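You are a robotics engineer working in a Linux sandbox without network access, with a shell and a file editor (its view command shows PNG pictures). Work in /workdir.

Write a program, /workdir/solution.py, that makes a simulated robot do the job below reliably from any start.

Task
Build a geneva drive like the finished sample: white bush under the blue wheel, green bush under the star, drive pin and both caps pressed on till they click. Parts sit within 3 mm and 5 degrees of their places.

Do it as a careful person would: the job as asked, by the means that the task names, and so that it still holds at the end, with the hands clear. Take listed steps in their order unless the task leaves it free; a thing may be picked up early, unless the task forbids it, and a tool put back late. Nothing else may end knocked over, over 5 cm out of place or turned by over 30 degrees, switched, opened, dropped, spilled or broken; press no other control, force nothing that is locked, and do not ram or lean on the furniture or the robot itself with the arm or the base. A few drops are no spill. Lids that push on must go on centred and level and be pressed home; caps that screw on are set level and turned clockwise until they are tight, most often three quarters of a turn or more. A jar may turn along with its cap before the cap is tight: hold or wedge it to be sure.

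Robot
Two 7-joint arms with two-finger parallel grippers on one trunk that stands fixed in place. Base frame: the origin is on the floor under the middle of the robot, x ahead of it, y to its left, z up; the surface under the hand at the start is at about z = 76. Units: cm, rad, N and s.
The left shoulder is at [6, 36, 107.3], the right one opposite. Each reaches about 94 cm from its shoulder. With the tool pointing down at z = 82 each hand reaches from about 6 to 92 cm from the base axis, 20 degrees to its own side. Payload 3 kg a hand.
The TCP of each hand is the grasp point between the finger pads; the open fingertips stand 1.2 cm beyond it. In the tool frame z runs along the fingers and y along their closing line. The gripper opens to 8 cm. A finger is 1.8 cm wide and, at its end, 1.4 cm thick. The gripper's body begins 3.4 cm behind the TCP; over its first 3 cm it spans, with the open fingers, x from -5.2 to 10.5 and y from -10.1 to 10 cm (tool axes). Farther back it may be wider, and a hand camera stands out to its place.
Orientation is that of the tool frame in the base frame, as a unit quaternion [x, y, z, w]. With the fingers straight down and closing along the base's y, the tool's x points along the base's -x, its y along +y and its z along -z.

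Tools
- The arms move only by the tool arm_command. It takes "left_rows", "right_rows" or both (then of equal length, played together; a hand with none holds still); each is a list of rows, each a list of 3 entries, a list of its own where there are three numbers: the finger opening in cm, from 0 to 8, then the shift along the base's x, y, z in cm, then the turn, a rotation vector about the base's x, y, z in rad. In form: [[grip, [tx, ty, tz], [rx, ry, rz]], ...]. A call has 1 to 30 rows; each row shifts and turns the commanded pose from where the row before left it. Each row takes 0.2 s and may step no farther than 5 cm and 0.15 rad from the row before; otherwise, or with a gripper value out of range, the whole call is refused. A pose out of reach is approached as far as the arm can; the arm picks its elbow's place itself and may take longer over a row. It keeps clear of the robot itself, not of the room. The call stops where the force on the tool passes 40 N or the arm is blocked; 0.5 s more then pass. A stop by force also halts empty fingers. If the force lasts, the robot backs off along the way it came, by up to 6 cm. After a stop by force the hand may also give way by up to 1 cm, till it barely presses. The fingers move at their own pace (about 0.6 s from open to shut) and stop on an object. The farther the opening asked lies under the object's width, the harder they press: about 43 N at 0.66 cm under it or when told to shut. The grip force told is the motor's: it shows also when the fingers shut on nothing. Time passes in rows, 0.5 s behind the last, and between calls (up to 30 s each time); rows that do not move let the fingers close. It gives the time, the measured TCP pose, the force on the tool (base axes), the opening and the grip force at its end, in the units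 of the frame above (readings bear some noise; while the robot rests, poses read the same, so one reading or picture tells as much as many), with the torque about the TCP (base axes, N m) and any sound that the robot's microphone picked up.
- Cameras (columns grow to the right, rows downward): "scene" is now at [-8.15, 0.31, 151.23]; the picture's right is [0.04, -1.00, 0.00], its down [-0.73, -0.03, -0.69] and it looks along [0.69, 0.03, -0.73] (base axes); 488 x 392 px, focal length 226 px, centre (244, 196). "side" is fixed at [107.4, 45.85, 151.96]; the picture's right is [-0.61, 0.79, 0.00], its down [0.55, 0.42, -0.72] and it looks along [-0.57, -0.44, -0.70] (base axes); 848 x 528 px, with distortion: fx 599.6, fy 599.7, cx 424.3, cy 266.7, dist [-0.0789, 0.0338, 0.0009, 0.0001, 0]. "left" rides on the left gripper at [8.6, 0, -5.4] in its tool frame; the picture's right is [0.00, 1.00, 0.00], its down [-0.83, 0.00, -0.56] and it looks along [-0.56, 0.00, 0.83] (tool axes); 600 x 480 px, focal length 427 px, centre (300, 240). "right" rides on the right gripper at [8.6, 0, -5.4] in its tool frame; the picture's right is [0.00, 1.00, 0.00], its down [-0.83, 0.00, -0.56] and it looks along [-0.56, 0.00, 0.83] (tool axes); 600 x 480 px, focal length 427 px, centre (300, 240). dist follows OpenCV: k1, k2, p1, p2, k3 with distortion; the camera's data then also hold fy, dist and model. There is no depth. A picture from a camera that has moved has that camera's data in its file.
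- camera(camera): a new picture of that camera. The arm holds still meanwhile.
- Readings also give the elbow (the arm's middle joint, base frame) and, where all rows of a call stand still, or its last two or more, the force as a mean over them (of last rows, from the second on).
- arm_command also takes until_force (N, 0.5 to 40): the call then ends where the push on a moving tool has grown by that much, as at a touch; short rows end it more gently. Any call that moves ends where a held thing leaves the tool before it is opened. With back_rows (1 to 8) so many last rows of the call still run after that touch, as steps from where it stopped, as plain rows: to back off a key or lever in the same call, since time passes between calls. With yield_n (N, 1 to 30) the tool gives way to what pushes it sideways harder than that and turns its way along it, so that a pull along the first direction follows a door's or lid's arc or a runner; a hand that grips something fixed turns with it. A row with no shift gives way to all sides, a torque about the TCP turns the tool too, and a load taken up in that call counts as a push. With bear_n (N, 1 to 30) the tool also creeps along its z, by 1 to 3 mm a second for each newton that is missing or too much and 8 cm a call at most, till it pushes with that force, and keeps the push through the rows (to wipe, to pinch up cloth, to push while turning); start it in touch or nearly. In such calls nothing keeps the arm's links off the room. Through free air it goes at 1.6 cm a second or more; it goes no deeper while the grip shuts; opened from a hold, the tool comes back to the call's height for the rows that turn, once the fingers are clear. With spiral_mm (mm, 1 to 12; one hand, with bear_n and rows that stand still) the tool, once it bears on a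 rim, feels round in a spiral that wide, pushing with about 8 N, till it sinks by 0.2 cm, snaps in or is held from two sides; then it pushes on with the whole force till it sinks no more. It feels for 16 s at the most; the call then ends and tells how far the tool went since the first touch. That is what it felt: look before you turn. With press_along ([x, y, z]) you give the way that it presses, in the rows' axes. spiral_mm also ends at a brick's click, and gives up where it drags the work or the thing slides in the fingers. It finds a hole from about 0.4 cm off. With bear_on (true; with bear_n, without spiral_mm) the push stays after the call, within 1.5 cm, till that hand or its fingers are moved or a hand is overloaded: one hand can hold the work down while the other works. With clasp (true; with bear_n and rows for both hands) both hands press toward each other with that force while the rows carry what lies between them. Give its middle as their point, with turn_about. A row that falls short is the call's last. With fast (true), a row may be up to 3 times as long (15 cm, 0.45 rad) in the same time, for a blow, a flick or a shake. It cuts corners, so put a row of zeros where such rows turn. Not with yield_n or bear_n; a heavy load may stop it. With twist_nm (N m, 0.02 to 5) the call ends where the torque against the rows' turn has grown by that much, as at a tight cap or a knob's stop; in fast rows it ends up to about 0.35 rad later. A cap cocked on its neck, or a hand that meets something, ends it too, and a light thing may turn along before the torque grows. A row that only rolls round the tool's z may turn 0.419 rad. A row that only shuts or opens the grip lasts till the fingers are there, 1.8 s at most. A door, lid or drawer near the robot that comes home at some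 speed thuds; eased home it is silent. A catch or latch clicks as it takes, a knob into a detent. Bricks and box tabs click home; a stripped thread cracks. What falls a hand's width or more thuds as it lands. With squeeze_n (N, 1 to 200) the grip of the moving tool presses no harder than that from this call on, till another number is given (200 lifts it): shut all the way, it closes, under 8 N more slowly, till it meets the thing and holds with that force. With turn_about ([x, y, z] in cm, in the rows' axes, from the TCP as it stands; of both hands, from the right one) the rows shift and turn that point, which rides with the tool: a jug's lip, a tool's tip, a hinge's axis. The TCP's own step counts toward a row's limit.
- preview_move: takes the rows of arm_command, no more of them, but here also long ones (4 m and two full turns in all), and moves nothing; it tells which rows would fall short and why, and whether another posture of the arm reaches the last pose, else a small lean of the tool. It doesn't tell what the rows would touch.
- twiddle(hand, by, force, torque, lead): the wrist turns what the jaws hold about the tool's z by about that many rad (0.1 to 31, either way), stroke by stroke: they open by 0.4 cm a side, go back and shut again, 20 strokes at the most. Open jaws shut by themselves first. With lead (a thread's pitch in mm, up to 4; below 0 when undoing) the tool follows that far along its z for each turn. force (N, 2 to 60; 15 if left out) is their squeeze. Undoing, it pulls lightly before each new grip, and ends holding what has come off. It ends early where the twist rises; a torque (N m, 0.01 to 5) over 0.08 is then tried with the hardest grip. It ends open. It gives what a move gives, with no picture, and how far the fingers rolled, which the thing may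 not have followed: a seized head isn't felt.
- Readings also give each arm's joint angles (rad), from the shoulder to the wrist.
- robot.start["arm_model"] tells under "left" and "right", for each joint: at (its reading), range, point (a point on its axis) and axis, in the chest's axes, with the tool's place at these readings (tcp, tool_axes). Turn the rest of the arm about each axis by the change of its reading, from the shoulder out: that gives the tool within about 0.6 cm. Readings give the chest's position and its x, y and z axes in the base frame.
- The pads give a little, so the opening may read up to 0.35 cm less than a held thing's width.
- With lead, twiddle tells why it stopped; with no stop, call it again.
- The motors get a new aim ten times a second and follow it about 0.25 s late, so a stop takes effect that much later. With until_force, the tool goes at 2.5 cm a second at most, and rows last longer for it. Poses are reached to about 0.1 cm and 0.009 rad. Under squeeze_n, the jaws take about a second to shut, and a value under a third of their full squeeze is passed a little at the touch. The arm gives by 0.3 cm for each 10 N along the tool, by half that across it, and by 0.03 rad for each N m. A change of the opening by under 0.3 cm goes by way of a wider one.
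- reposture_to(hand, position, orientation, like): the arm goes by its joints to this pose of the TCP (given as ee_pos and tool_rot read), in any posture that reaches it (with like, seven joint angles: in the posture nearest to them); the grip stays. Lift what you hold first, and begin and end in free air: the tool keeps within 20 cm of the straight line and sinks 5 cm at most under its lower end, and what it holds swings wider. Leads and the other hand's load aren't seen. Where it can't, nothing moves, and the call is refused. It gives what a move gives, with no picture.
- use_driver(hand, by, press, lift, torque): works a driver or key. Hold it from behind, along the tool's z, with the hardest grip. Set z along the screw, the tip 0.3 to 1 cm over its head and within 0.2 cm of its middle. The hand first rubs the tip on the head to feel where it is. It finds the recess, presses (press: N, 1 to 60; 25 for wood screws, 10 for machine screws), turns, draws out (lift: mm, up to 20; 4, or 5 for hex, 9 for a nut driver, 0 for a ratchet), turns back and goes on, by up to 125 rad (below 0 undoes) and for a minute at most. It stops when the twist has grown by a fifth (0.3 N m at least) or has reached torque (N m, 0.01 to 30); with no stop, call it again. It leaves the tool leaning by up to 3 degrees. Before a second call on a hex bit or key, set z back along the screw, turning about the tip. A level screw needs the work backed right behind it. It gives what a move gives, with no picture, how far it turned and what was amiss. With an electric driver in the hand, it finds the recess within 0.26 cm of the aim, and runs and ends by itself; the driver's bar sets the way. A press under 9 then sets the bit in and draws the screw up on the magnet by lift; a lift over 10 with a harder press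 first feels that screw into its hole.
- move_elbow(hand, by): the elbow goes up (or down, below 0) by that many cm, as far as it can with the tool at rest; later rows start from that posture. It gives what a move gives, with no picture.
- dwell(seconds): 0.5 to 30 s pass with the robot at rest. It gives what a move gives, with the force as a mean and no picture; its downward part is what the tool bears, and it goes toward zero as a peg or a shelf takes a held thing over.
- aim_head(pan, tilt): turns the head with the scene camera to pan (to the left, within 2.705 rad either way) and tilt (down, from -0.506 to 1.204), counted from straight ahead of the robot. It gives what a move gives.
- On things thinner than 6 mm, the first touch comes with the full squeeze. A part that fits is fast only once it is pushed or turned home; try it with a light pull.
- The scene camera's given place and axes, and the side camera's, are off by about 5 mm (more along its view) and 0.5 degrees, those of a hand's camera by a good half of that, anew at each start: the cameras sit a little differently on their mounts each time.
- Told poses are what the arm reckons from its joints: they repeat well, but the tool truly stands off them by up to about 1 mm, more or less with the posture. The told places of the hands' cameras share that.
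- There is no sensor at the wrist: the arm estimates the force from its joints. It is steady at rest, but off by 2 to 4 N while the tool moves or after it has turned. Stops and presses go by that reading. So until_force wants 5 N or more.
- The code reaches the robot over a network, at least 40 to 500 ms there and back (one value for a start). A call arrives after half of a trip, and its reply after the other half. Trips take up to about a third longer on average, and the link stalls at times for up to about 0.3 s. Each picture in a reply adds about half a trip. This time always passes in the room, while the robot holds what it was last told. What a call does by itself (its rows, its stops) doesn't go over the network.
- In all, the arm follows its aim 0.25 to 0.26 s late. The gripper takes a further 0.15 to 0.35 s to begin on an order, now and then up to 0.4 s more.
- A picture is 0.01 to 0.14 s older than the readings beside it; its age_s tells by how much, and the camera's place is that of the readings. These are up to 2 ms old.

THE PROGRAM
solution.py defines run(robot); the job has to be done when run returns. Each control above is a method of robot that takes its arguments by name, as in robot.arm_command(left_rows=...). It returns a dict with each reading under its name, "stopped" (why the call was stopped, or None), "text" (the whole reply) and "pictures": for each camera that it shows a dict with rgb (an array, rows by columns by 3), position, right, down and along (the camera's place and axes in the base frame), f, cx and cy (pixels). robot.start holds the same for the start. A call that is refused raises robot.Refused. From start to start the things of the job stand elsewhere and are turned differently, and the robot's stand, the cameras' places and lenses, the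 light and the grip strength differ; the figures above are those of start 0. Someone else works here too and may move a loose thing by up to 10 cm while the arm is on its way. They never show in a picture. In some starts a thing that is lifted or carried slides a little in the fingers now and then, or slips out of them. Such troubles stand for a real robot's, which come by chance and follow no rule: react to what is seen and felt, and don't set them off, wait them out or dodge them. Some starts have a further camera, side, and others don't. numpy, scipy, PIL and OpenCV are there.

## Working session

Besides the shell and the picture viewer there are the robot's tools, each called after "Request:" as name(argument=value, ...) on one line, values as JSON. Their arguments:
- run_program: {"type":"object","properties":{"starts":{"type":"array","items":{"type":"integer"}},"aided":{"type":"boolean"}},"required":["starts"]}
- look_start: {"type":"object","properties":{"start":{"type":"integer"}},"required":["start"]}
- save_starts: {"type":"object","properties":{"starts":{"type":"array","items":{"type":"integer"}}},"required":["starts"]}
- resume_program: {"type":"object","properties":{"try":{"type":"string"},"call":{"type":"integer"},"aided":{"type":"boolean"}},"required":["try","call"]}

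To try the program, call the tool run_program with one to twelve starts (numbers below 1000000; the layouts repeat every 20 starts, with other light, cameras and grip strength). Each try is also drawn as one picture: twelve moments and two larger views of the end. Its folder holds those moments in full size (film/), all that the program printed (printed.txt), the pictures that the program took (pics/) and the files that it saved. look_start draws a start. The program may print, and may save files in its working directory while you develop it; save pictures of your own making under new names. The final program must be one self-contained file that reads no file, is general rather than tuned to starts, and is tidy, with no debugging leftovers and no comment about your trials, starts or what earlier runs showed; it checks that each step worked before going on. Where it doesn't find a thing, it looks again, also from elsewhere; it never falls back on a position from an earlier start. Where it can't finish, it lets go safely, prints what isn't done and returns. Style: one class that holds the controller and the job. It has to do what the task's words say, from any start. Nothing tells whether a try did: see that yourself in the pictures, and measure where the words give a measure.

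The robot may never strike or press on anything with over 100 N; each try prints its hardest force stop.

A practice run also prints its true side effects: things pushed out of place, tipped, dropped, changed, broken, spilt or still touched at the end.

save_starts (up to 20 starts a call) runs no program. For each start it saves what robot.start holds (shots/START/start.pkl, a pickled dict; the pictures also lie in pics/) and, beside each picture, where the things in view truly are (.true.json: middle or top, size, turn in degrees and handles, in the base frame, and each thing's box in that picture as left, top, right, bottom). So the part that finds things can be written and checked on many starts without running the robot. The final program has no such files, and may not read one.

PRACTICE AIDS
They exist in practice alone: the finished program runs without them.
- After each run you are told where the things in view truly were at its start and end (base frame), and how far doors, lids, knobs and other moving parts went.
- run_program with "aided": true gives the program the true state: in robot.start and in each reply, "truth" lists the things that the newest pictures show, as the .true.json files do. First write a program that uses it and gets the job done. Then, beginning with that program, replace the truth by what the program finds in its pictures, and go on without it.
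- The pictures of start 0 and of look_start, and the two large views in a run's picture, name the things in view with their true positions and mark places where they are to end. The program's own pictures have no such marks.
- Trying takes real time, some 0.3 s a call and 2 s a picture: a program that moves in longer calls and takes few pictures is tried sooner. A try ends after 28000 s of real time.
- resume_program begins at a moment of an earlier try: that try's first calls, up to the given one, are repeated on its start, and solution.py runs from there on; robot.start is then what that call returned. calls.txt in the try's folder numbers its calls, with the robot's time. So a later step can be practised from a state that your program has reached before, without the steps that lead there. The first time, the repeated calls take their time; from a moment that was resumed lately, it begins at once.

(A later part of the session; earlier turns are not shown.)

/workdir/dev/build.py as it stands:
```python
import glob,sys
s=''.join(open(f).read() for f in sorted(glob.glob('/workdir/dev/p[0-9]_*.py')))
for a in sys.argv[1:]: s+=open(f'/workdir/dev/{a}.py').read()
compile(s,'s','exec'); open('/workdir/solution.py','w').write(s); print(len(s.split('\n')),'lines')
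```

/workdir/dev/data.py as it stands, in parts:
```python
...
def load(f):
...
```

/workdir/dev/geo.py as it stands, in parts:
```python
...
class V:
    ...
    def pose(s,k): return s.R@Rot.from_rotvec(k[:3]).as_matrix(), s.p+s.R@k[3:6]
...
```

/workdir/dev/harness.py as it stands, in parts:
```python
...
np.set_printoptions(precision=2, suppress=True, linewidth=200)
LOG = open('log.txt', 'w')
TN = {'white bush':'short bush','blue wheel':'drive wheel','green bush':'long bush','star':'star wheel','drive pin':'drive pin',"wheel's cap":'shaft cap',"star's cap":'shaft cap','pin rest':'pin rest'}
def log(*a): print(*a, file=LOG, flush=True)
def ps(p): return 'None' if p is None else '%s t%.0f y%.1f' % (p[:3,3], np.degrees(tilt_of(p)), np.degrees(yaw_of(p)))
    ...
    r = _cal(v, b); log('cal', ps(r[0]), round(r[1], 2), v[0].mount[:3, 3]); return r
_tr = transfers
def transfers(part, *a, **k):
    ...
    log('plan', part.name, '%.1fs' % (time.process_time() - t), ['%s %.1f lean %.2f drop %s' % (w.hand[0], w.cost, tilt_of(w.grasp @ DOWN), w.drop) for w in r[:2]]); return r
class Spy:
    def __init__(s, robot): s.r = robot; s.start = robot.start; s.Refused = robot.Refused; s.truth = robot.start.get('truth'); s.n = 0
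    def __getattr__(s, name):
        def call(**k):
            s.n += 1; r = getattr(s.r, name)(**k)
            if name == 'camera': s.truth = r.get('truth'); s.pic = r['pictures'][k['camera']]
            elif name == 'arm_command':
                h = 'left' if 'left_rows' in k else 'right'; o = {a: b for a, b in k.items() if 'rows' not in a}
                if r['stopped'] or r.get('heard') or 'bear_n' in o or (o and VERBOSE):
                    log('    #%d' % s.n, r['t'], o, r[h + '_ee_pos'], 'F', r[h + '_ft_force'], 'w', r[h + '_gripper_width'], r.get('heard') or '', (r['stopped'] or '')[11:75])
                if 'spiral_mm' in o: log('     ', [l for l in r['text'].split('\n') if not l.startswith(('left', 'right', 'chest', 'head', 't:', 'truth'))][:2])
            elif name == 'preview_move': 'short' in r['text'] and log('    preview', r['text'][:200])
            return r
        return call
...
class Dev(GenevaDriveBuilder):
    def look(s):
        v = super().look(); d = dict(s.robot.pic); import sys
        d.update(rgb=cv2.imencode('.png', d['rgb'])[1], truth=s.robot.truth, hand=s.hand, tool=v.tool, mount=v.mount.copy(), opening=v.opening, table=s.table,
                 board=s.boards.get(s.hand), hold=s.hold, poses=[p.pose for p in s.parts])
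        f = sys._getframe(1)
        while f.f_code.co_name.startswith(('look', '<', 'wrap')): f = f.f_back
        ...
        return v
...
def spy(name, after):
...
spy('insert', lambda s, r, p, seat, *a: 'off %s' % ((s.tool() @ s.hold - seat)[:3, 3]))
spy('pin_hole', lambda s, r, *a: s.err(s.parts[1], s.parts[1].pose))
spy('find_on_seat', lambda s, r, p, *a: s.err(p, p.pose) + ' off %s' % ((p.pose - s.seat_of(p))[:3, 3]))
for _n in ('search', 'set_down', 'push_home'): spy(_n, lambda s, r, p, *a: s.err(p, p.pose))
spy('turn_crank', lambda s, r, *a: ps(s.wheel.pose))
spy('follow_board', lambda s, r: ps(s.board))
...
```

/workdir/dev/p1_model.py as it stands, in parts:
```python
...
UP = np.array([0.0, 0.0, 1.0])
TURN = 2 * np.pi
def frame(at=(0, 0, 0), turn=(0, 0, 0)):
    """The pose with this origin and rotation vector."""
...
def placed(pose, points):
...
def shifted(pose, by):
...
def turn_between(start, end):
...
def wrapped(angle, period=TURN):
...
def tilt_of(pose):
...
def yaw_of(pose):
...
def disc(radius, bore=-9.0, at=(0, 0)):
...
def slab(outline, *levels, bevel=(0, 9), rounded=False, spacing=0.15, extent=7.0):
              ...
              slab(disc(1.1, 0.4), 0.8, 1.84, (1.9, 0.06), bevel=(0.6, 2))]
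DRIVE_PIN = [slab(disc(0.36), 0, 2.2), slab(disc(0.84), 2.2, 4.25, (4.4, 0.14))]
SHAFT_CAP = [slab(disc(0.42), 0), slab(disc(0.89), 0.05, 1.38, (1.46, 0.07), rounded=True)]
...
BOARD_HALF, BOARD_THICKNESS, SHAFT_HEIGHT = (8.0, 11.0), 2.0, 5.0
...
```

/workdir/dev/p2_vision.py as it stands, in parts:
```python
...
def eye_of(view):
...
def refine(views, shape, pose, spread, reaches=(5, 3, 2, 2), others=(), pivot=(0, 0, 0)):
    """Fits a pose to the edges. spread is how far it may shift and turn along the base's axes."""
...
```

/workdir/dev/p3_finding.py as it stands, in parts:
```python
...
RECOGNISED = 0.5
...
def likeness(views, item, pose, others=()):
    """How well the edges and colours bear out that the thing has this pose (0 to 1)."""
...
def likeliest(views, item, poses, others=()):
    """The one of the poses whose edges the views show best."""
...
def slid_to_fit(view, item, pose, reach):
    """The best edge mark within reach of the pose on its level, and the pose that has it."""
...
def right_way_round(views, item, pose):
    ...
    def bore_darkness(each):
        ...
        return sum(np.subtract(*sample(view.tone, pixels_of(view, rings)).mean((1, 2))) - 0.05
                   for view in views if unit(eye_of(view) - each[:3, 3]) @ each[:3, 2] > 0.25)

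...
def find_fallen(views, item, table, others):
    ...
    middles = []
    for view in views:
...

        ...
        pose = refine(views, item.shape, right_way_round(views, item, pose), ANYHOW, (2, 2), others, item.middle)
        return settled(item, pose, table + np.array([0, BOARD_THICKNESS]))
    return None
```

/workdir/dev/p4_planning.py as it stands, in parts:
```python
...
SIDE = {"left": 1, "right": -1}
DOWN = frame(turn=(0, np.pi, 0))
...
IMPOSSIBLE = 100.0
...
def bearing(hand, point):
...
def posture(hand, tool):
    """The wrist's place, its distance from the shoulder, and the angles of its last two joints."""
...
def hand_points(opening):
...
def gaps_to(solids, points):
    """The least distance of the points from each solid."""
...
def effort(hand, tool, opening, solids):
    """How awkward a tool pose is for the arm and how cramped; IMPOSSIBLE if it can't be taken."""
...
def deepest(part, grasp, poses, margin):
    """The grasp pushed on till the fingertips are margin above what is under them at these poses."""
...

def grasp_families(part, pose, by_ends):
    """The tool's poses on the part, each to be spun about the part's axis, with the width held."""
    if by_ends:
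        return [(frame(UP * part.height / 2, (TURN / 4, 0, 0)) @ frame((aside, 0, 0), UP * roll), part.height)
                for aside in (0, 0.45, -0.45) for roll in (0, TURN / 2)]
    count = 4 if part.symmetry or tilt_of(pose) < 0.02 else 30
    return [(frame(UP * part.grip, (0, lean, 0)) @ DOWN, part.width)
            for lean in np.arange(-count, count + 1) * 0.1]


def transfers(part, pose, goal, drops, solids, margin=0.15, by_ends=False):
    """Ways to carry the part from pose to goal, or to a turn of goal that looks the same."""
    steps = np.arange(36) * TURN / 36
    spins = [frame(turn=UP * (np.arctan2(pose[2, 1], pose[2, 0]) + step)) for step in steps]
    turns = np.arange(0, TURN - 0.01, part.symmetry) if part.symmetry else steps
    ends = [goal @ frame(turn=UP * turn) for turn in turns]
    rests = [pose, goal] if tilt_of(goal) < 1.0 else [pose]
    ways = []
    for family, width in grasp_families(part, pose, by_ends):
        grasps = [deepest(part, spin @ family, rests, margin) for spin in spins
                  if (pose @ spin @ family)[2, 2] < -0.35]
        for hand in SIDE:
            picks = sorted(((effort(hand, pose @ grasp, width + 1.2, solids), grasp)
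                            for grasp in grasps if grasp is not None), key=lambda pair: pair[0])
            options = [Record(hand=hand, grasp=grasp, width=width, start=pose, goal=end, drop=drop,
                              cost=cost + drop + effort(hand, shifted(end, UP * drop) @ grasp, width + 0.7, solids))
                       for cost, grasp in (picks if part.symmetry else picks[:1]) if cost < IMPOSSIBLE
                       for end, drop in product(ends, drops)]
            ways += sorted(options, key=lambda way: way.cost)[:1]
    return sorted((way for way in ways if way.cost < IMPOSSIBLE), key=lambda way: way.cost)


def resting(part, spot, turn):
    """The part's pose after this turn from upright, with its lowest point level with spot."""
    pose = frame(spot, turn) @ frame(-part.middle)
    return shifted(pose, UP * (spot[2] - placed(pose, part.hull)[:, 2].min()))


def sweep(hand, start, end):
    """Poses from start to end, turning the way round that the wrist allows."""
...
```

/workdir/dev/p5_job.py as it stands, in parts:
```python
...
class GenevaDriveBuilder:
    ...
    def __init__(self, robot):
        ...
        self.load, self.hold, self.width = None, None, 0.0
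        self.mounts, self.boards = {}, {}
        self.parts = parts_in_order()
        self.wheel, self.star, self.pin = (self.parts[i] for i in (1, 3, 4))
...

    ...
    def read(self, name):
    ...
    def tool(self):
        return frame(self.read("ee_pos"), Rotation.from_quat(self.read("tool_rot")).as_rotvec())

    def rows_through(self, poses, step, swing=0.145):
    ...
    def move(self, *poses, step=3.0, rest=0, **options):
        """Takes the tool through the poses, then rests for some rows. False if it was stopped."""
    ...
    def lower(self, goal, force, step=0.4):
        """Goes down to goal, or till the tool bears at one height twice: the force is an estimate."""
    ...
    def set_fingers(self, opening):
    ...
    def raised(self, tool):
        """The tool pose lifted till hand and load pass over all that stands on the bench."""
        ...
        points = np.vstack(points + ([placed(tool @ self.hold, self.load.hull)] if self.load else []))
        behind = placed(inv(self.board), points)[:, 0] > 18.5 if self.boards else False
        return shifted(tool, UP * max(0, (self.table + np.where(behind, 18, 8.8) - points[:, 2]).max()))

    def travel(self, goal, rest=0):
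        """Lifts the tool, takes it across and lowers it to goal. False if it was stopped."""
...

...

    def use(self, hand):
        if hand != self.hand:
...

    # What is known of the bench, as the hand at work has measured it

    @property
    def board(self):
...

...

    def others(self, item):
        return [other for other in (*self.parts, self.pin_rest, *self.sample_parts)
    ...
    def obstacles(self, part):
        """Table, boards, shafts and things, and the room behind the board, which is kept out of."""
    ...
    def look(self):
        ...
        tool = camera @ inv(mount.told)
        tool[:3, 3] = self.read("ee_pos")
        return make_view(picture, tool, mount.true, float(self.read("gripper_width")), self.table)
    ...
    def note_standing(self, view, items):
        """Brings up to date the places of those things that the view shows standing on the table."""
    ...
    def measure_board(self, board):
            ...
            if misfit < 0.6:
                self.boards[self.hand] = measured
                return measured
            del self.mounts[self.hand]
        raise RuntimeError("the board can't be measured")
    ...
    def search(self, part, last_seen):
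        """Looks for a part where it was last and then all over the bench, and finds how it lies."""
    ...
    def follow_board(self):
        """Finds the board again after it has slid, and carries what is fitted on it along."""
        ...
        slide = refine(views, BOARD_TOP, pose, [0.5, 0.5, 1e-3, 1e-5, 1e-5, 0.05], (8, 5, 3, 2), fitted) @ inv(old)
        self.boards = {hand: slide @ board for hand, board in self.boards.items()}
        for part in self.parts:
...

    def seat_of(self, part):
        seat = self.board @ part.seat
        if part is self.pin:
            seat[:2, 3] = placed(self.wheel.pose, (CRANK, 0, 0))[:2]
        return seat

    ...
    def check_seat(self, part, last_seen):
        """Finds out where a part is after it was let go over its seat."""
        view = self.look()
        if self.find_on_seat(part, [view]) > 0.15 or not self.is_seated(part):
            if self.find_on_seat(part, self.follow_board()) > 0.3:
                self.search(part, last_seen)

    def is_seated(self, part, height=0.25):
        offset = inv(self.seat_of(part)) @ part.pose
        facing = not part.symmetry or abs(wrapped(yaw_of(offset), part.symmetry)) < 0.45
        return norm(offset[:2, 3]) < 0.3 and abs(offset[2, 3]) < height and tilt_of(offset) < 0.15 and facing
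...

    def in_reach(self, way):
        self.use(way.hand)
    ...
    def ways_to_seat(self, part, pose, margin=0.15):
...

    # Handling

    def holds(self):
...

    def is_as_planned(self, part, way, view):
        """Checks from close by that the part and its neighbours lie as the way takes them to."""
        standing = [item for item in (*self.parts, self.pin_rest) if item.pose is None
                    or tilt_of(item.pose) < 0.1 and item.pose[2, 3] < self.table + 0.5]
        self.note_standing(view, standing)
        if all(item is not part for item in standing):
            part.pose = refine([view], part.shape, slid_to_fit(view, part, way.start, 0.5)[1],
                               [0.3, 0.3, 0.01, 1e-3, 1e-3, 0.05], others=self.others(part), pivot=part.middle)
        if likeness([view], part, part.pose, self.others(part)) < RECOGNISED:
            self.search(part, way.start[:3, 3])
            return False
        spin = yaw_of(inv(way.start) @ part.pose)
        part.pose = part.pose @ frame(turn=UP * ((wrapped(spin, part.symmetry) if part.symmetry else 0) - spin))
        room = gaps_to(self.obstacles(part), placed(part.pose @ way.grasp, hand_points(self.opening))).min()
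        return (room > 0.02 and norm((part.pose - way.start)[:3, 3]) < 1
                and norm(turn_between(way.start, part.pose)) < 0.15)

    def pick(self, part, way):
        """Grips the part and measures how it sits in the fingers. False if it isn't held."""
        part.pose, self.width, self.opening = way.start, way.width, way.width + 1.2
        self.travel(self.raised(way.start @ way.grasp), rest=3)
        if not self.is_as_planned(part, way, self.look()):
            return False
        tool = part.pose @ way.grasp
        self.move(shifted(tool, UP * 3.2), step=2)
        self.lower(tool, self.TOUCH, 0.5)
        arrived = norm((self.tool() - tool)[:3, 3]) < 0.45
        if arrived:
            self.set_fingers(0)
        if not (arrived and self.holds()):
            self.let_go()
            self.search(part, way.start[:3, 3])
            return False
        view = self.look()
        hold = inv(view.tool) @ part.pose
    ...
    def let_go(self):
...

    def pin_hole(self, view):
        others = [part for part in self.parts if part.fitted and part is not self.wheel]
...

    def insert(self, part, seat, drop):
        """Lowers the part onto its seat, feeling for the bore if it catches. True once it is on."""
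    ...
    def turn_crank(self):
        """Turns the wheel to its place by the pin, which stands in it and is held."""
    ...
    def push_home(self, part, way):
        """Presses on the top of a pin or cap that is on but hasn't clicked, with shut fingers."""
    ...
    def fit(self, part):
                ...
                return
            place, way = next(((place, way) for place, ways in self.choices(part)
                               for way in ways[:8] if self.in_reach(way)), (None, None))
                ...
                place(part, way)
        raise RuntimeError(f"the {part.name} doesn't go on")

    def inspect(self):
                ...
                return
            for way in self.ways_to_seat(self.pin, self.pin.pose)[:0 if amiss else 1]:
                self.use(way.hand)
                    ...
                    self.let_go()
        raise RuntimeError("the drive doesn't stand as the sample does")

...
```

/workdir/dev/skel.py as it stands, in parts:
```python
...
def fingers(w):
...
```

View /workdir/dev/m.png

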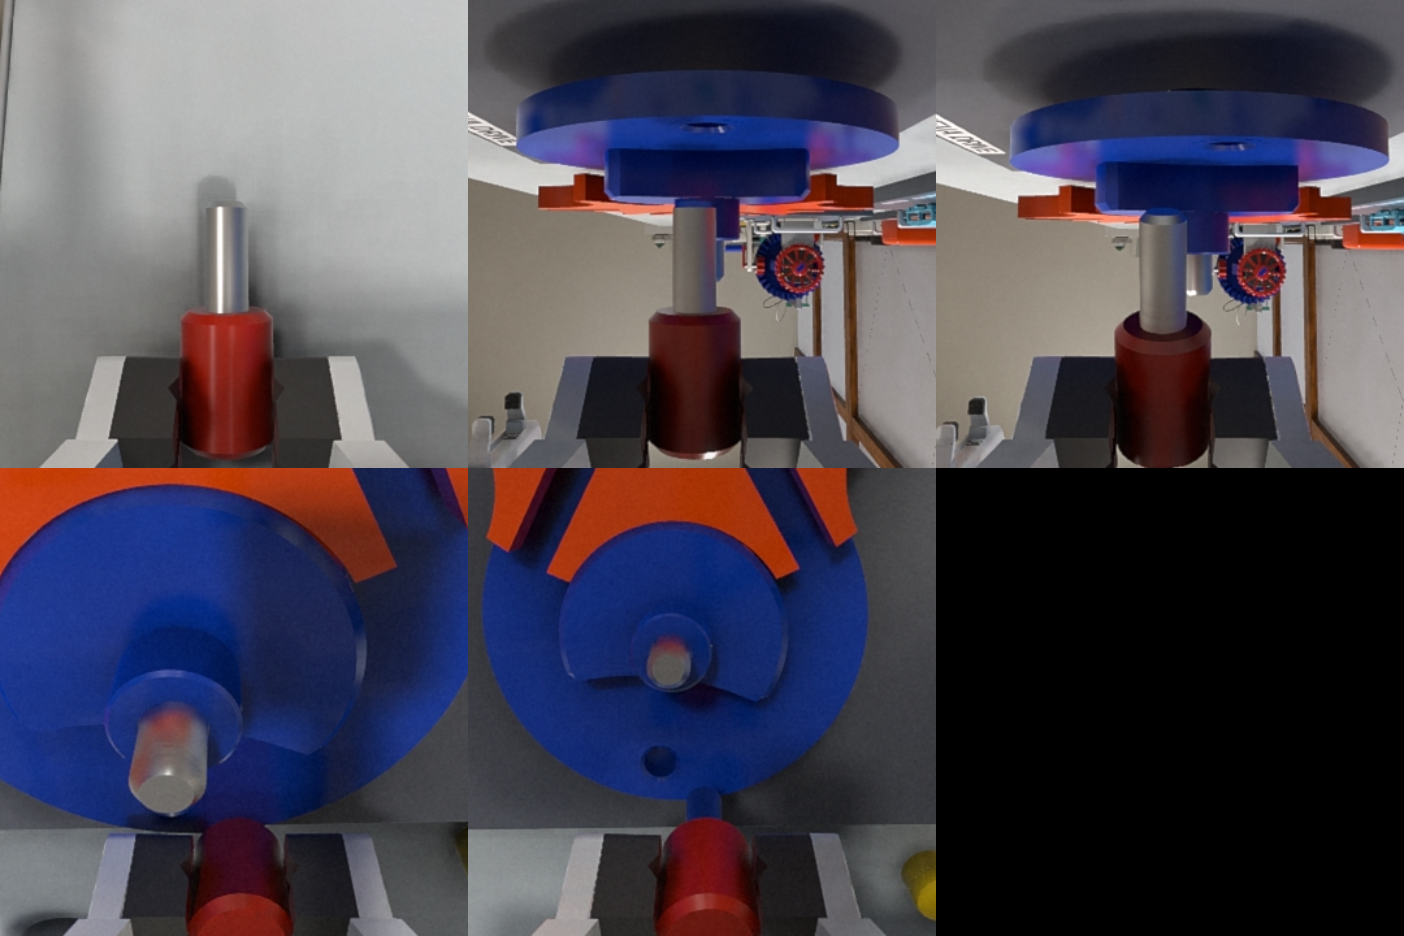

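```bash
cd /workdir/dev; python - <<'E'
def sub(f,pairs):
    s=open(f).read()
    for a,b in pairs:
        assert s.count(a)==1,(f,s.count(a),a)
        s=s.replace(a,b)
    open(f,'w').write(s)
def between(f,a,b,new):
    s=open(f).read(); i=s.index(a); j=s.index(b,i); open(f,'w').write(s[:i]+new+s[j:])
open('ed.py','w').write('''def sub(f,*pairs):
    s=open(f).read()
    for a,b in pairs:
        assert s.count(a)==1,(f,s.count(a),a)
        s=s.replace(a,b)
    open(f,'w').write(s)
def between(f,a,b,new):
    s=open(f).read(); i=s.index(a); j=s.index(b,i); open(f,'w').write(s[:i]+new+s[j:])
''')
sub('p1_model.py',[("slab(disc(0.84), 2.2, 4.25, (4.4, 0.14))","slab(disc(0.84), (2.2, 0.14), 2.35, 4.25, (4.4, 0.14))")])
sub('p3_finding.py',[("@ each[:3, 2] > 0.25)","@ each[:3, 2] < -0.25)"),("np.array([0, BOARD_THICKNESS])","np.array([0, BOARD_THICKNESS + 0.05])")])
between('p4_planning.py','def grasp_families','def resting','''def grasp_families(part, pose, by_ends):
    """The tool's poses on the part, each to be spun about the part's axis."""
    if by_ends:
        return [frame(UP * part.height / 2, (TURN / 4, 0, 0)) @ frame((aside, 0, 0), UP * roll)
                for aside in (0, 0.45, -0.45) for roll in (0, TURN / 2)]
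    count = 4 if part.symmetry or tilt_of(pose) < 0.02 else 30
    return [frame(UP * part.grip, (0, 0.1 * lean, 0)) @ DOWN for lean in range(-count, count + 1)]


def transfers(part, pose, goal, drops, solids, margin=0.2, by_ends=False):
    """Ways to carry the part from pose to goal, or to a turn of goal that looks the same."""
    steps = np.arange(36) * TURN / 36
    spins = [frame(turn=UP * (np.arctan2(pose[2, 1], pose[2, 0]) + step)) for step in steps]
    turns = np.arange(0, TURN - 0.01, part.symmetry) if part.symmetry else steps
    ends = [goal @ frame(turn=UP * turn) for turn in turns]
    rests = [pose, goal] if tilt_of(goal) < 0.1 else [pose]
    width = part.height if by_ends else part.width
    ways = []
    for family in grasp_families(part, pose, by_ends):
        grasps = [deepest(part, spin @ family, rests, margin) for spin in spins
                  if (pose @ spin @ family)[2, 2] < -0.35]
        for hand in SIDE:
            picks = sorted(((effort(hand, pose @ grasp, width + 1.2, solids), grasp)
                            for grasp in grasps if grasp is not None), key=lambda pair: pair[0])
            options = [
                Record(hand=hand, grasp=grasp, width=width, goal=end, drop=drop,
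                       cost=cost + drop + effort(hand, shifted(end, UP * drop) @ grasp, width + 0.7, solids))
                for cost, grasp in (picks if part.symmetry else picks[:1]) if cost < IMPOSSIBLE
                for end, drop in product(ends, drops)]
            ways += easiest(options)[:1]
    return easiest(ways)


def easiest(ways):
    return sorted((way for way in ways if way.cost < IMPOSSIBLE), key=lambda way: way.cost)


''')
f='p5_job.py'
sub(f,[("        self.mounts, self.boards = {}, {}\n","        self.mounts, self.offsets = {}, {hand: np.zeros(3) for hand in SIDE}\n        self.board, self.table = None, 76.0\n"),
('''        return frame(self.read("ee_pos"), Rotation.from_quat(self.read("tool_rot")).as_rotvec())
''','''        """The tool's pose, with the small offset that makes both arms agree on the board's place."""
        turn = Rotation.from_quat(self.read("tool_rot")).as_rotvec()
        return frame(self.read("ee_pos") + self.offsets[self.hand], turn)
'''),
("behind = placed(inv(self.board), points)[:, 0] > 18.5 if self.boards else False","behind = self.board is not None and placed(inv(self.board), points)[:, 0] > 18.5"),
('tool[:3, 3] = self.read("ee_pos")','tool[:3, 3] = self.tool()[:3, 3]'),
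('''                self.boards[self.hand] = measured
                return measured
''','''                if self.board is None:
                    self.board, self.table = measured, measured[2, 3] - BOARD_THICKNESS
                self.offsets[self.hand] = (self.board - measured)[:3, 3]
                return self.board
'''),
])
between(f,'    def travel(','    def use(','''    def path(self, start, goal):
        return [self.raised(pose) for pose in sweep(self.hand, start, goal)]

    def reaches(self, poses):
        """Whether the arm, from the posture that it has, can follow these poses."""
        rows = self.rows_through(poses[::-(len(poses) // 30 + 1)][::-1], np.inf, np.inf)
        return "short" not in self.robot.preview_move(**{f"{self.hand}_rows": rows})["text"]

    def reposture(self, goal):
        """Takes the arm by its joints to its plainest posture at goal. False if it can't."""
        plain = [-SIDE[self.hand] * float(bearing(self.hand, goal[:3, 3])), 0, 0, 2.1, 0, 1.0, -0.8]
        try:
            self.reading = self.robot.reposture_to(
                hand=self.hand, position=goal[:3, 3].tolist(),
                orientation=Rotation.from_matrix(goal[:3, :3]).as_quat().tolist(), like=plain)
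        except self.robot.Refused:
            return False
        return not self.reading["stopped"]

    def travel(self, goal, rest=0):
        """Lifts the tool, takes it across and lowers it to goal. False if it didn't get there."""
        path = self.path(self.tool(), goal)
        if not self.reaches(path) and self.move(shifted(path[0], 8 * UP)):
            self.reposture(shifted(path[-1], 8 * UP))
            path = self.path(self.tool(), goal)
        return self.move(*path, goal, rest=rest) and self.is_at(goal)

    def is_at(self, goal):
        return norm((self.tool() - goal)[:3, 3]) < 0.45 and norm(turn_between(self.tool(), goal)) < 0.05

    def park(self):
        goal = frame((38, 44 * SIDE[self.hand], self.table + 26)) @ DOWN
        if not self.travel(goal) or abs(self.read("joint angles")[[2, 4]]).max() > 0.8:
            self.reposture(goal)

''')
between(f,'    # What is known of the bench','    def others(','    # What is known of the bench\n\n')
between(f,'        self.boards = {hand: slide','    def seat_of','''        self.board = slide @ old
        for part in self.parts:
            if part.fitted:
                part.pose = slide @ part.pose
        if self.wheel.fitted:
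            self.measure_wheel(views)
        return views

    def measure_wheel(self, views):
        """Measures how the wheel is turned on its shaft."""
        wheel, others = self.wheel, self.others(self.wheel)
        if self.load:
            others.append(Record(shape=self.load.shape, pose=self.tool() @ self.hold))
        turns = [wheel.pose @ frame(turn=UP * turn) for turn in np.arange(-1.2, 1.21, 0.03)]
        wheel.pose = refine(views, wheel.shape, likeliest(views, wheel, turns, others),
                            [0.1, 0.1, 0.01, 1e-4, 1e-4, 0.05], others=others)

''')
between(f,'    def in_reach(','    # Handling','''    def in_reach(self, pose, way):
        """Whether the arm can take a part at this pose and carry it this way."""
        self.use(way.hand)
        pick, place = pose @ way.grasp, shifted(way.goal, UP * way.drop) @ way.grasp
        there, on = (leg[::len(leg) // 12 + 1] + leg[-1:]
                     for leg in (self.path(self.tool(), pick), self.path(pick, place)))
        return self.reaches([*there, pick, *on, place])

    def first_in_reach(self, pose, ways):
        return next((way for way in ways[:12] if self.in_reach(pose, way)), None)

    def way_to_seat(self, part, pose):
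        seat, solids = self.seat_of(part), self.obstacles(part)
        return (self.first_in_reach(pose, transfers(part, pose, seat, part.drops, solids))
                or self.first_in_reach(pose, transfers(part, pose, seat, part.drops, solids, margin=0.55)))

    def free_spot(self, part):
        """A place on the table in front of the board with room round it."""
        spots = list(product((-13, -15, -17), range(-24, 25, 2), [0.5 - BOARD_THICKNESS]))
        solids = self.obstacles(part)[1:]

        def merit(spot):
            return min(part.radius + 5, gaps_to(solids, spot[None]).min()) - 0.1 * abs(spot[1])
        return max(placed(self.board, spots), key=merit) - 0.5 * UP

    def way_to_table(self, part):
        """A way to set the part down in the open: more upright if it can be, else handier."""
        spot, solids, tilt = self.free_spot(part), self.obstacles(part), tilt_of(part.pose)

        def goals(*tilts):
            return [resting(part, spot, np.array(axis) * each)
                    for each in tilts for axis in ((1, 0, 0), (-1, 0, 0), (0, 1, 0), (0, -1, 0))]

        def way_to(poses, by_ends=False):
            return self.first_in_reach(part.pose, easiest(
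                way for goal in poses
                for way in transfers(part, part.pose, goal, (0, 0.4), solids, by_ends=by_ends)))

        if tilt < 1.0:
            return way_to([frame(spot)])
        if part is self.pin:
            handy = [goal for goal in goals(TURN / 4) if self.way_to_seat(part, goal)]
            return way_to(handy) or way_to(handy, by_ends=True)
        tipping = [1.95] if tilt > 2.2 else [0.45] if part.clicks else [0.45, np.pi - 0.45]
        return way_to(goals(*tipping)) or way_to(goals(TURN / 4)) or way_to(goals(TURN / 4), by_ends=True)

''')
between(f,'    def is_as_planned(','        view = self.look()\n        hold =','''    def is_as_planned(self, part, way, view):
        """Checks from close by that the part and its neighbours lie as the way takes them to."""
        planned = part.pose
        standing = [item for item in (*self.parts, self.pin_rest) if item.pose is None
                    or tilt_of(item.pose) < 0.1 and item.pose[2, 3] < self.table + 0.5]
        self.note_standing(view, standing)
        if all(item is not part for item in standing):
            part.pose = refine([view], part.shape, slid_to_fit(view, part, planned, 0.5)[1],
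                               [0.3, 0.3, 0.01, 1e-3, 1e-3, 0.05], others=self.others(part), pivot=part.middle)
        if likeness([view], part, part.pose, self.others(part)) < RECOGNISED:
            self.search(part, planned[:3, 3])
            return False
        spin = yaw_of(inv(planned) @ part.pose)
        part.pose = part.pose @ frame(turn=UP * ((wrapped(spin, part.symmetry) if part.symmetry else 0) - spin))
        room = gaps_to(self.obstacles(part), placed(part.pose @ way.grasp, hand_points(self.opening))).min()
        return (room > 0.02 and norm((part.pose - planned)[:3, 3]) < 1
                and norm(turn_between(planned, part.pose)) < 0.15)

    def pick(self, part, way):
        """Grips the part and measures how it sits in the fingers. False if it isn't held."""
        self.width, self.opening = way.width, way.width + 1.2
        if not (self.travel(self.raised(part.pose @ way.grasp), rest=3)
                and self.is_as_planned(part, way, self.look())):
            return False
        tool = part.pose @ way.grasp
        self.move(shifted(tool, UP * 3.2), step=2)
        self.lower(tool, self.TOUCH, 0.5)
        if self.is_at(tool):
            self.set_fingers(0)
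        if not self.holds():
            self.let_go()
            self.search(part, part.pose[:3, 3])
            return False
''')
sub(f,[('''                    if part is self.pin:
                        seat[:2, 3] = self.pin_hole(view)[:2]
''','''                    if part is self.pin and eye_of(view)[2] > seat[2, 3] + 7:
                        self.measure_wheel([view])
                        seat[:3, 3] = self.seat_of(part)[:3, 3]
'''),
('''        else:
            self.search(part, last_seen)

    def pin_hole''','''        else:
            self.search(part, last_seen)
            self.follow_board()

    def pin_hole''')])
between(f,'    def pin_hole','    def insert(','')
between(f,'            place, way = next(','        raise RuntimeError(f"the {part.name} doesn','''            direct = part is self.pin or tilt_of(part.pose) < 1.0
            to_seat = self.way_to_seat(part, part.pose) if direct else None
            way = to_seat or self.way_to_table(part)
            if way is None:
                raise RuntimeError(f"the {part.name} lies where no hand can take it")
            if to_seat and part.clicks and self.is_seated(part, part.entry + 0.1):
                self.push_home(part, way)
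            elif self.pick(part, way):
                (self.put_on if to_seat else self.set_down)(part, way)
''')
between(f,'            for way in self.ways_to_seat(self.pin','        raise RuntimeError("the drive doesn','''            way = None if amiss else self.way_to_seat(self.pin, self.pin.pose)
            if way and self.pick(self.pin, way):
                self.turn_crank()
                self.let_go()
''')
sub('harness.py',[("board=s.boards.get(s.hand)","board=s.board"),("spy('pin_hole'","spy('measure_wheel'"),
("            elif name == 'preview_move': 'short' in r['text'] and log('    preview', r['text'][:200])\n","""            elif name == 'preview_move': 'short' in r['text'] and log('    preview #%d' % s.n, r['text'][:5], r['text'][r['text'].find('('):][:150].replace(' (1 is at the shoulder)', ''))
            if name == 'reposture_to': log('    REPOSTURE #%d' % s.n, k['hand'], np.array(k['position']), r[k['hand'] + '_joint angles'], r['stopped'])
            if name in ('arm_command', 'reposture_to'): print(s.n, *[np.array(r[h + n]) for h in ('left', 'right') for n in ('_ee_pos', '_joint angles')], file=JL, flush=True)
"""),("LOG = open('log.txt', 'w')","LOG = open('log.txt', 'w'); JL = open('joints.txt', 'w')")])
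between('harness.py','_tr = transfers','class Spy','')
sub('harness.py',[("spy('turn_crank'","""for _n in ('way_to_seat', 'way_to_table'): spy(_n, lambda s, w, p, *a: p.name + ' cpu%.0f ' % time.process_time() + ('NONE' if w is None else '%s %.1f leans %.2f %.2f goal t%.0f drop %s w%.1f' % (w.hand[0], w.cost, tilt_of((a[0] if a else p.pose) @ w.grasp @ DOWN), tilt_of(w.goal @ w.grasp @ DOWN), np.degrees(tilt_of(w.goal)), w.drop, w.width)))
spy('turn_crank'""")])
E
grep -n "boards\b" p5_job.py | head; cat > x4.py <<'E'

# ---- tumble test: small parts are laid down at random before they may be fitted
TIMES = {'white bush': 2, 'green bush': 1, 'drive pin': 1, "wheel's cap": 1, "star's cap": 1}; SALT = 0
_put4 = Dev.put_on
def _tumble(s, part, way):
    if not hasattr(s, 'rng4'): s.rng4 = np.random.default_rng(int(s.robot.start['pictures']['left']['rgb'].sum()) + SALT)
    if TIMES.get(part.name, 0) <= 0: return _put4(s, part, way)
    TIMES[part.name] -= 1; solids = s.obstacles(part); R = s.rng4
    for _ in range(20000):
        xy = R.uniform((-19, -20), (9, 22)); on = (abs(xy) < BOARD_HALF).all(); a = R.uniform(0, TURN)
        goal = shifted(resting(part, placed(s.board, (*xy, 0 if on else -2)), (0.5 if part is s.pin else 1.35) * np.array([np.cos(a), np.sin(a), 0])), UP * R.uniform(0.1, 5)) @ frame(turn=UP * R.uniform(0, TURN))
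        tool = goal @ inv(s.hold); arm = posture(s.hand, tool)
        if 30 < arm.stretch < 69 and abs(arm.roll) < 2.5 and arm.bend > 0.3 and gaps_to(solids, np.vstack([placed(tool, hand_points(3)), arm.wrist - 7.5 * UP, placed(goal, part.hull)])).min() > 0.1 and s.reaches(s.path(s.tool(), tool) + [tool]): break
    s.travel(tool); log('DROP', part.name, '#%d' % s.robot.n, ps(goal)); s.let_go(); s.search(part, goal[:3, 3])
Dev.put_on = _tumble
E
python build.py harness x4
```

```text
120:        """Table, boards, shafts and things, and the room behind the board, which is kept out of."""
121:        boards = [self.board] + ([] if self.sample is None else [self.sample])
123:        solids += [(board, BOARD_HALF, 0, -50, 0) for board in boards]
133:        boards = [self.board] + ([] if self.sample is None else [self.sample])
135:                and gaps_to([(board, BOARD_HALF, 0, -9, 9) for board in boards], point[None]).min() > 0)
1459 lines
```

Request:
run_program(starts=[10,15,18,19], aided=true)

```text
start 10: the program ran to its end; ended at 508 s after 280 calls; force stops 0; side effects: none; picture: runs/009_start10/film.png
truly, at the start (base frame, cm): short bush middle [50.8, 22.0, 76.5], turned 164.0 degrees; long bush middle [49.2, 0.5, 77.0], turned -131.0 degrees; drive wheel middle [50.7, -12.2, 77.5], turned -70.0 degrees; star wheel middle [70.0, -13.4, 77.0], turned 112.0 degrees; drive pin middle [60.4, 23.0, 78.2], turned -16.0 degrees; shaft cap middle [65.4, 24.6, 76.7], turned 18.0 degrees; shaft cap middle [64.7, 30.9, 76.7], turned -3.0 degrees; finished geneva sample middle [65.5, 47.0, 79.8], turned -90.0 degrees; brake lever middle [86.0, 38.6, 90.0], turned to 0.0 degrees (shut 0.0, open -35.0); pin rest middle [71.0,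 27.0, 76.7], turned -90.0 degrees; geneva drive board middle [65.0, 7.0, 79.5], turned -90.0 degrees
truly, at the end (base frame, cm): short bush middle [65.9, 11.4, 78.6], turned 78.0 degrees; long bush middle [65.9, 4.4, 79.1], turned -92.0 degrees; drive wheel middle [65.9, 11.5, 80.5], turned 90.0 degrees; star wheel middle [65.9, 4.4, 81.0], turned 150.0 degrees; drive pin middle [63.8, 6.6, 81.7], turned -58.0 degrees; shaft cap middle [65.4, 24.6, 76.7], turned 18.0 degrees; shaft cap middle [64.7, 30.9, 76.7], turned -3.0 degrees; finished geneva sample middle [65.5, 47.0, 79.8], turned -90.0 degrees; pin rest middle [71.0, 27.0, 76.7], turned -90.0 degrees
truly, parts that move: brake lever turns from 0 (shut) to -35 (open) degrees: 0 at the start, 0 to 0 on the way, 0 at the end
Stopped: the drive pin lies where no hand can take it. Not done: drive pin, wheel's cap, star's cap.

start 15: the program ran to its end; ended at 998 s after 508 calls; force stops 0; side effects: none; picture: runs/009_start15/film.png
truly, at the start (base frame, cm): short bush middle [48.4, -0.7, 76.5], turned 170.0 degrees; long bush middle [49.1, 25.3, 77.0], turned -77.0 degrees; drive wheel middle [50.8, -22.4, 77.5], turned 6.0 degrees; star wheel middle [67.0, -25.3, 77.0], turned -70.0 degrees; drive pin middle [53.5, -9.6, 78.2], turned 124.0 degrees; shaft cap middle [53.8, 15.6, 76.7], turned -34.0 degrees; shaft cap middle [64.5, 14.5, 76.7], turned 34.0 degrees; pin rest middle [71.0, 17.0, 76.7], turned -90.0 degrees; finished geneva sample middle [65.5, 37.0, 79.8], turned -90.0 degrees; brake lever middle [86.0, 28.6, 90.0], turned to 0.0 degrees (shut 0.0, open -35.0); geneva drive board middle [65.0, -3.0, 79.5], turned -90.0 degrees
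truly, at the end (base frame, cm): short bush middle [65.8, 1.5, 78.6], turned -113.0 degrees; long bush middle [65.8, -5.5, 79.1], turned -103.0 degrees; drive wheel middle [65.8, 1.5, 80.5], turned 90.0 degrees; star wheel middle [65.8, -5.5, 81.0], turned -30.0 degrees; drive pin middle [53.4, -12.4, 76.8], turned -129.0 degrees; shaft cap middle [53.8, 15.6, 76.7], turned -34.0 degrees; shaft cap middle [64.5, 14.5, 76.7], turned 34.0 degrees; finished geneva sample middle [65.5, 37.0, 79.8], turned -90.0 degrees
truly, parts that move: brake lever turns from 0 (shut) to -35 (open) degrees: 0 at the start, 0 to 0 on the way, 0 at the end
Stopped: the drive pin doesn't go on. Not done: drive pin, wheel's cap, star's cap.

start 18: the program ran to its end; ended at 1065 s after 536 calls; force stops 0; side effects: none; picture: runs/009_start18/film.png
truly, at the start (base frame, cm): short bush middle [64.2, 30.4, 76.5], turned 115.0 degrees; long bush middle [52.0, -1.2, 77.0], turned 61.0 degrees; drive wheel middle [45.7, -12.0, 77.5], turned 141.0 degrees; star wheel middle [64.6, -13.8, 77.0], turned -177.0 degrees; drive pin middle [49.3, 16.6, 78.2], turned -95.0 degrees; shaft cap middle [60.7, 25.6, 76.7], turned -21.0 degrees; shaft cap middle [47.9, 22.9, 76.7], turned -65.0 degrees; geneva drive board middle [65.0, 7.0, 79.5], turned -90.0 degrees; finished geneva sample middle [65.5, 47.0, 79.8], turned -90.0 degrees; pin rest middle [71.0, 27.0, 76.7], turned -90.0 degrees; model carrier middle [87.1, 10.2, 80.5], turned -91.0 degrees; model railcar middle [102.2, -21.8, 80.2], turned -93.0 degrees
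truly, at the end (base frame, cm): short bush middle [65.9, 11.5, 78.6], turned -135.0 degrees; long bush middle [65.9, 4.5, 79.1], turned 163.0 degrees; drive wheel middle [65.9, 11.5, 80.5], turned 90.0 degrees; star wheel middle [65.9, 4.5, 81.0], turned -150.0 degrees; drive pin middle [65.8, 14.9, 81.4], turned -62.0 degrees; shaft cap middle [65.9, 11.5, 82.9], turned -82.0 degrees; shaft cap middle [65.9, 4.5, 82.9], turned -77.0 degrees; finished geneva sample middle [65.5, 47.0, 79.8], turned -90.0 degrees; pin rest middle [71.0, 27.0, 76.7], turned -90.0 degrees

start 19: the program ran to its end; ended at 866 s after 485 calls; force stops 0; side effects: none; picture: runs/009_start19/film.png
truly, at the start (base frame, cm): short bush middle [38.4, 14.3, 76.5], turned 36.0 degrees; long bush middle [36.3, 7.3, 77.0], turned -48.0 degrees; drive wheel middle [38.5, -3.9, 77.5], turned -67.0 degrees; star wheel middle [60.8, -15.7, 77.0], turned -83.0 degrees; drive pin middle [45.6, 32.4, 78.2], turned -78.0 degrees; shaft cap middle [42.2, 19.5, 76.7], turned -166.0 degrees; shaft cap middle [48.8, 23.8, 76.7], turned 92.0 degrees; geneva drive board middle [55.0, 7.0, 79.5], turned -90.0 degrees; finished geneva sample middle [55.5, 47.0, 79.8], turned -90.0 degrees; pin rest middle [61.0, 27.0, 76.7], turned -90.0 degrees; model carrier middle [77.1, 10.2, 80.5], turned -91.0 degrees
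truly, at the end (base frame, cm): short bush middle [55.8, 11.5, 78.6], turned 116.0 degrees; long bush middle [55.8, 4.5, 79.1], turned 64.0 degrees; drive wheel middle [55.8, 11.5, 80.5], turned 90.0 degrees; star wheel middle [55.8, 4.5, 81.0], turned -90.0 degrees; drive pin middle [46.6, 26.7, 76.8], turned 98.0 degrees; shaft cap middle [42.2, 19.5, 76.7], turned -166.0 degrees; shaft cap middle [49.0, 24.0, 76.7], turned 92.0 degrees; finished geneva sample middle [55.5, 47.0, 79.8], turned -90.0 degrees; pin rest middle [61.0, 27.0, 76.7], turned -90.0 degrees; brake lever middle [76.0, 38.6, 90.0], turned to 0.0 degrees (shut 0.0, open -35.0)
truly, parts that move: hand wheel turns from 0 (shut) to 360 (open) degrees: -0 at the start, -0 to -0 on the way, -0 at the end; brake lever turns from 0 (shut) to -35 (open) degrees: 0 at the start, 0 to 0 on the way, 0 at the end
Stopped: the drive pin doesn't go on. Not done: drive pin, wheel's cap, star's cap.
```

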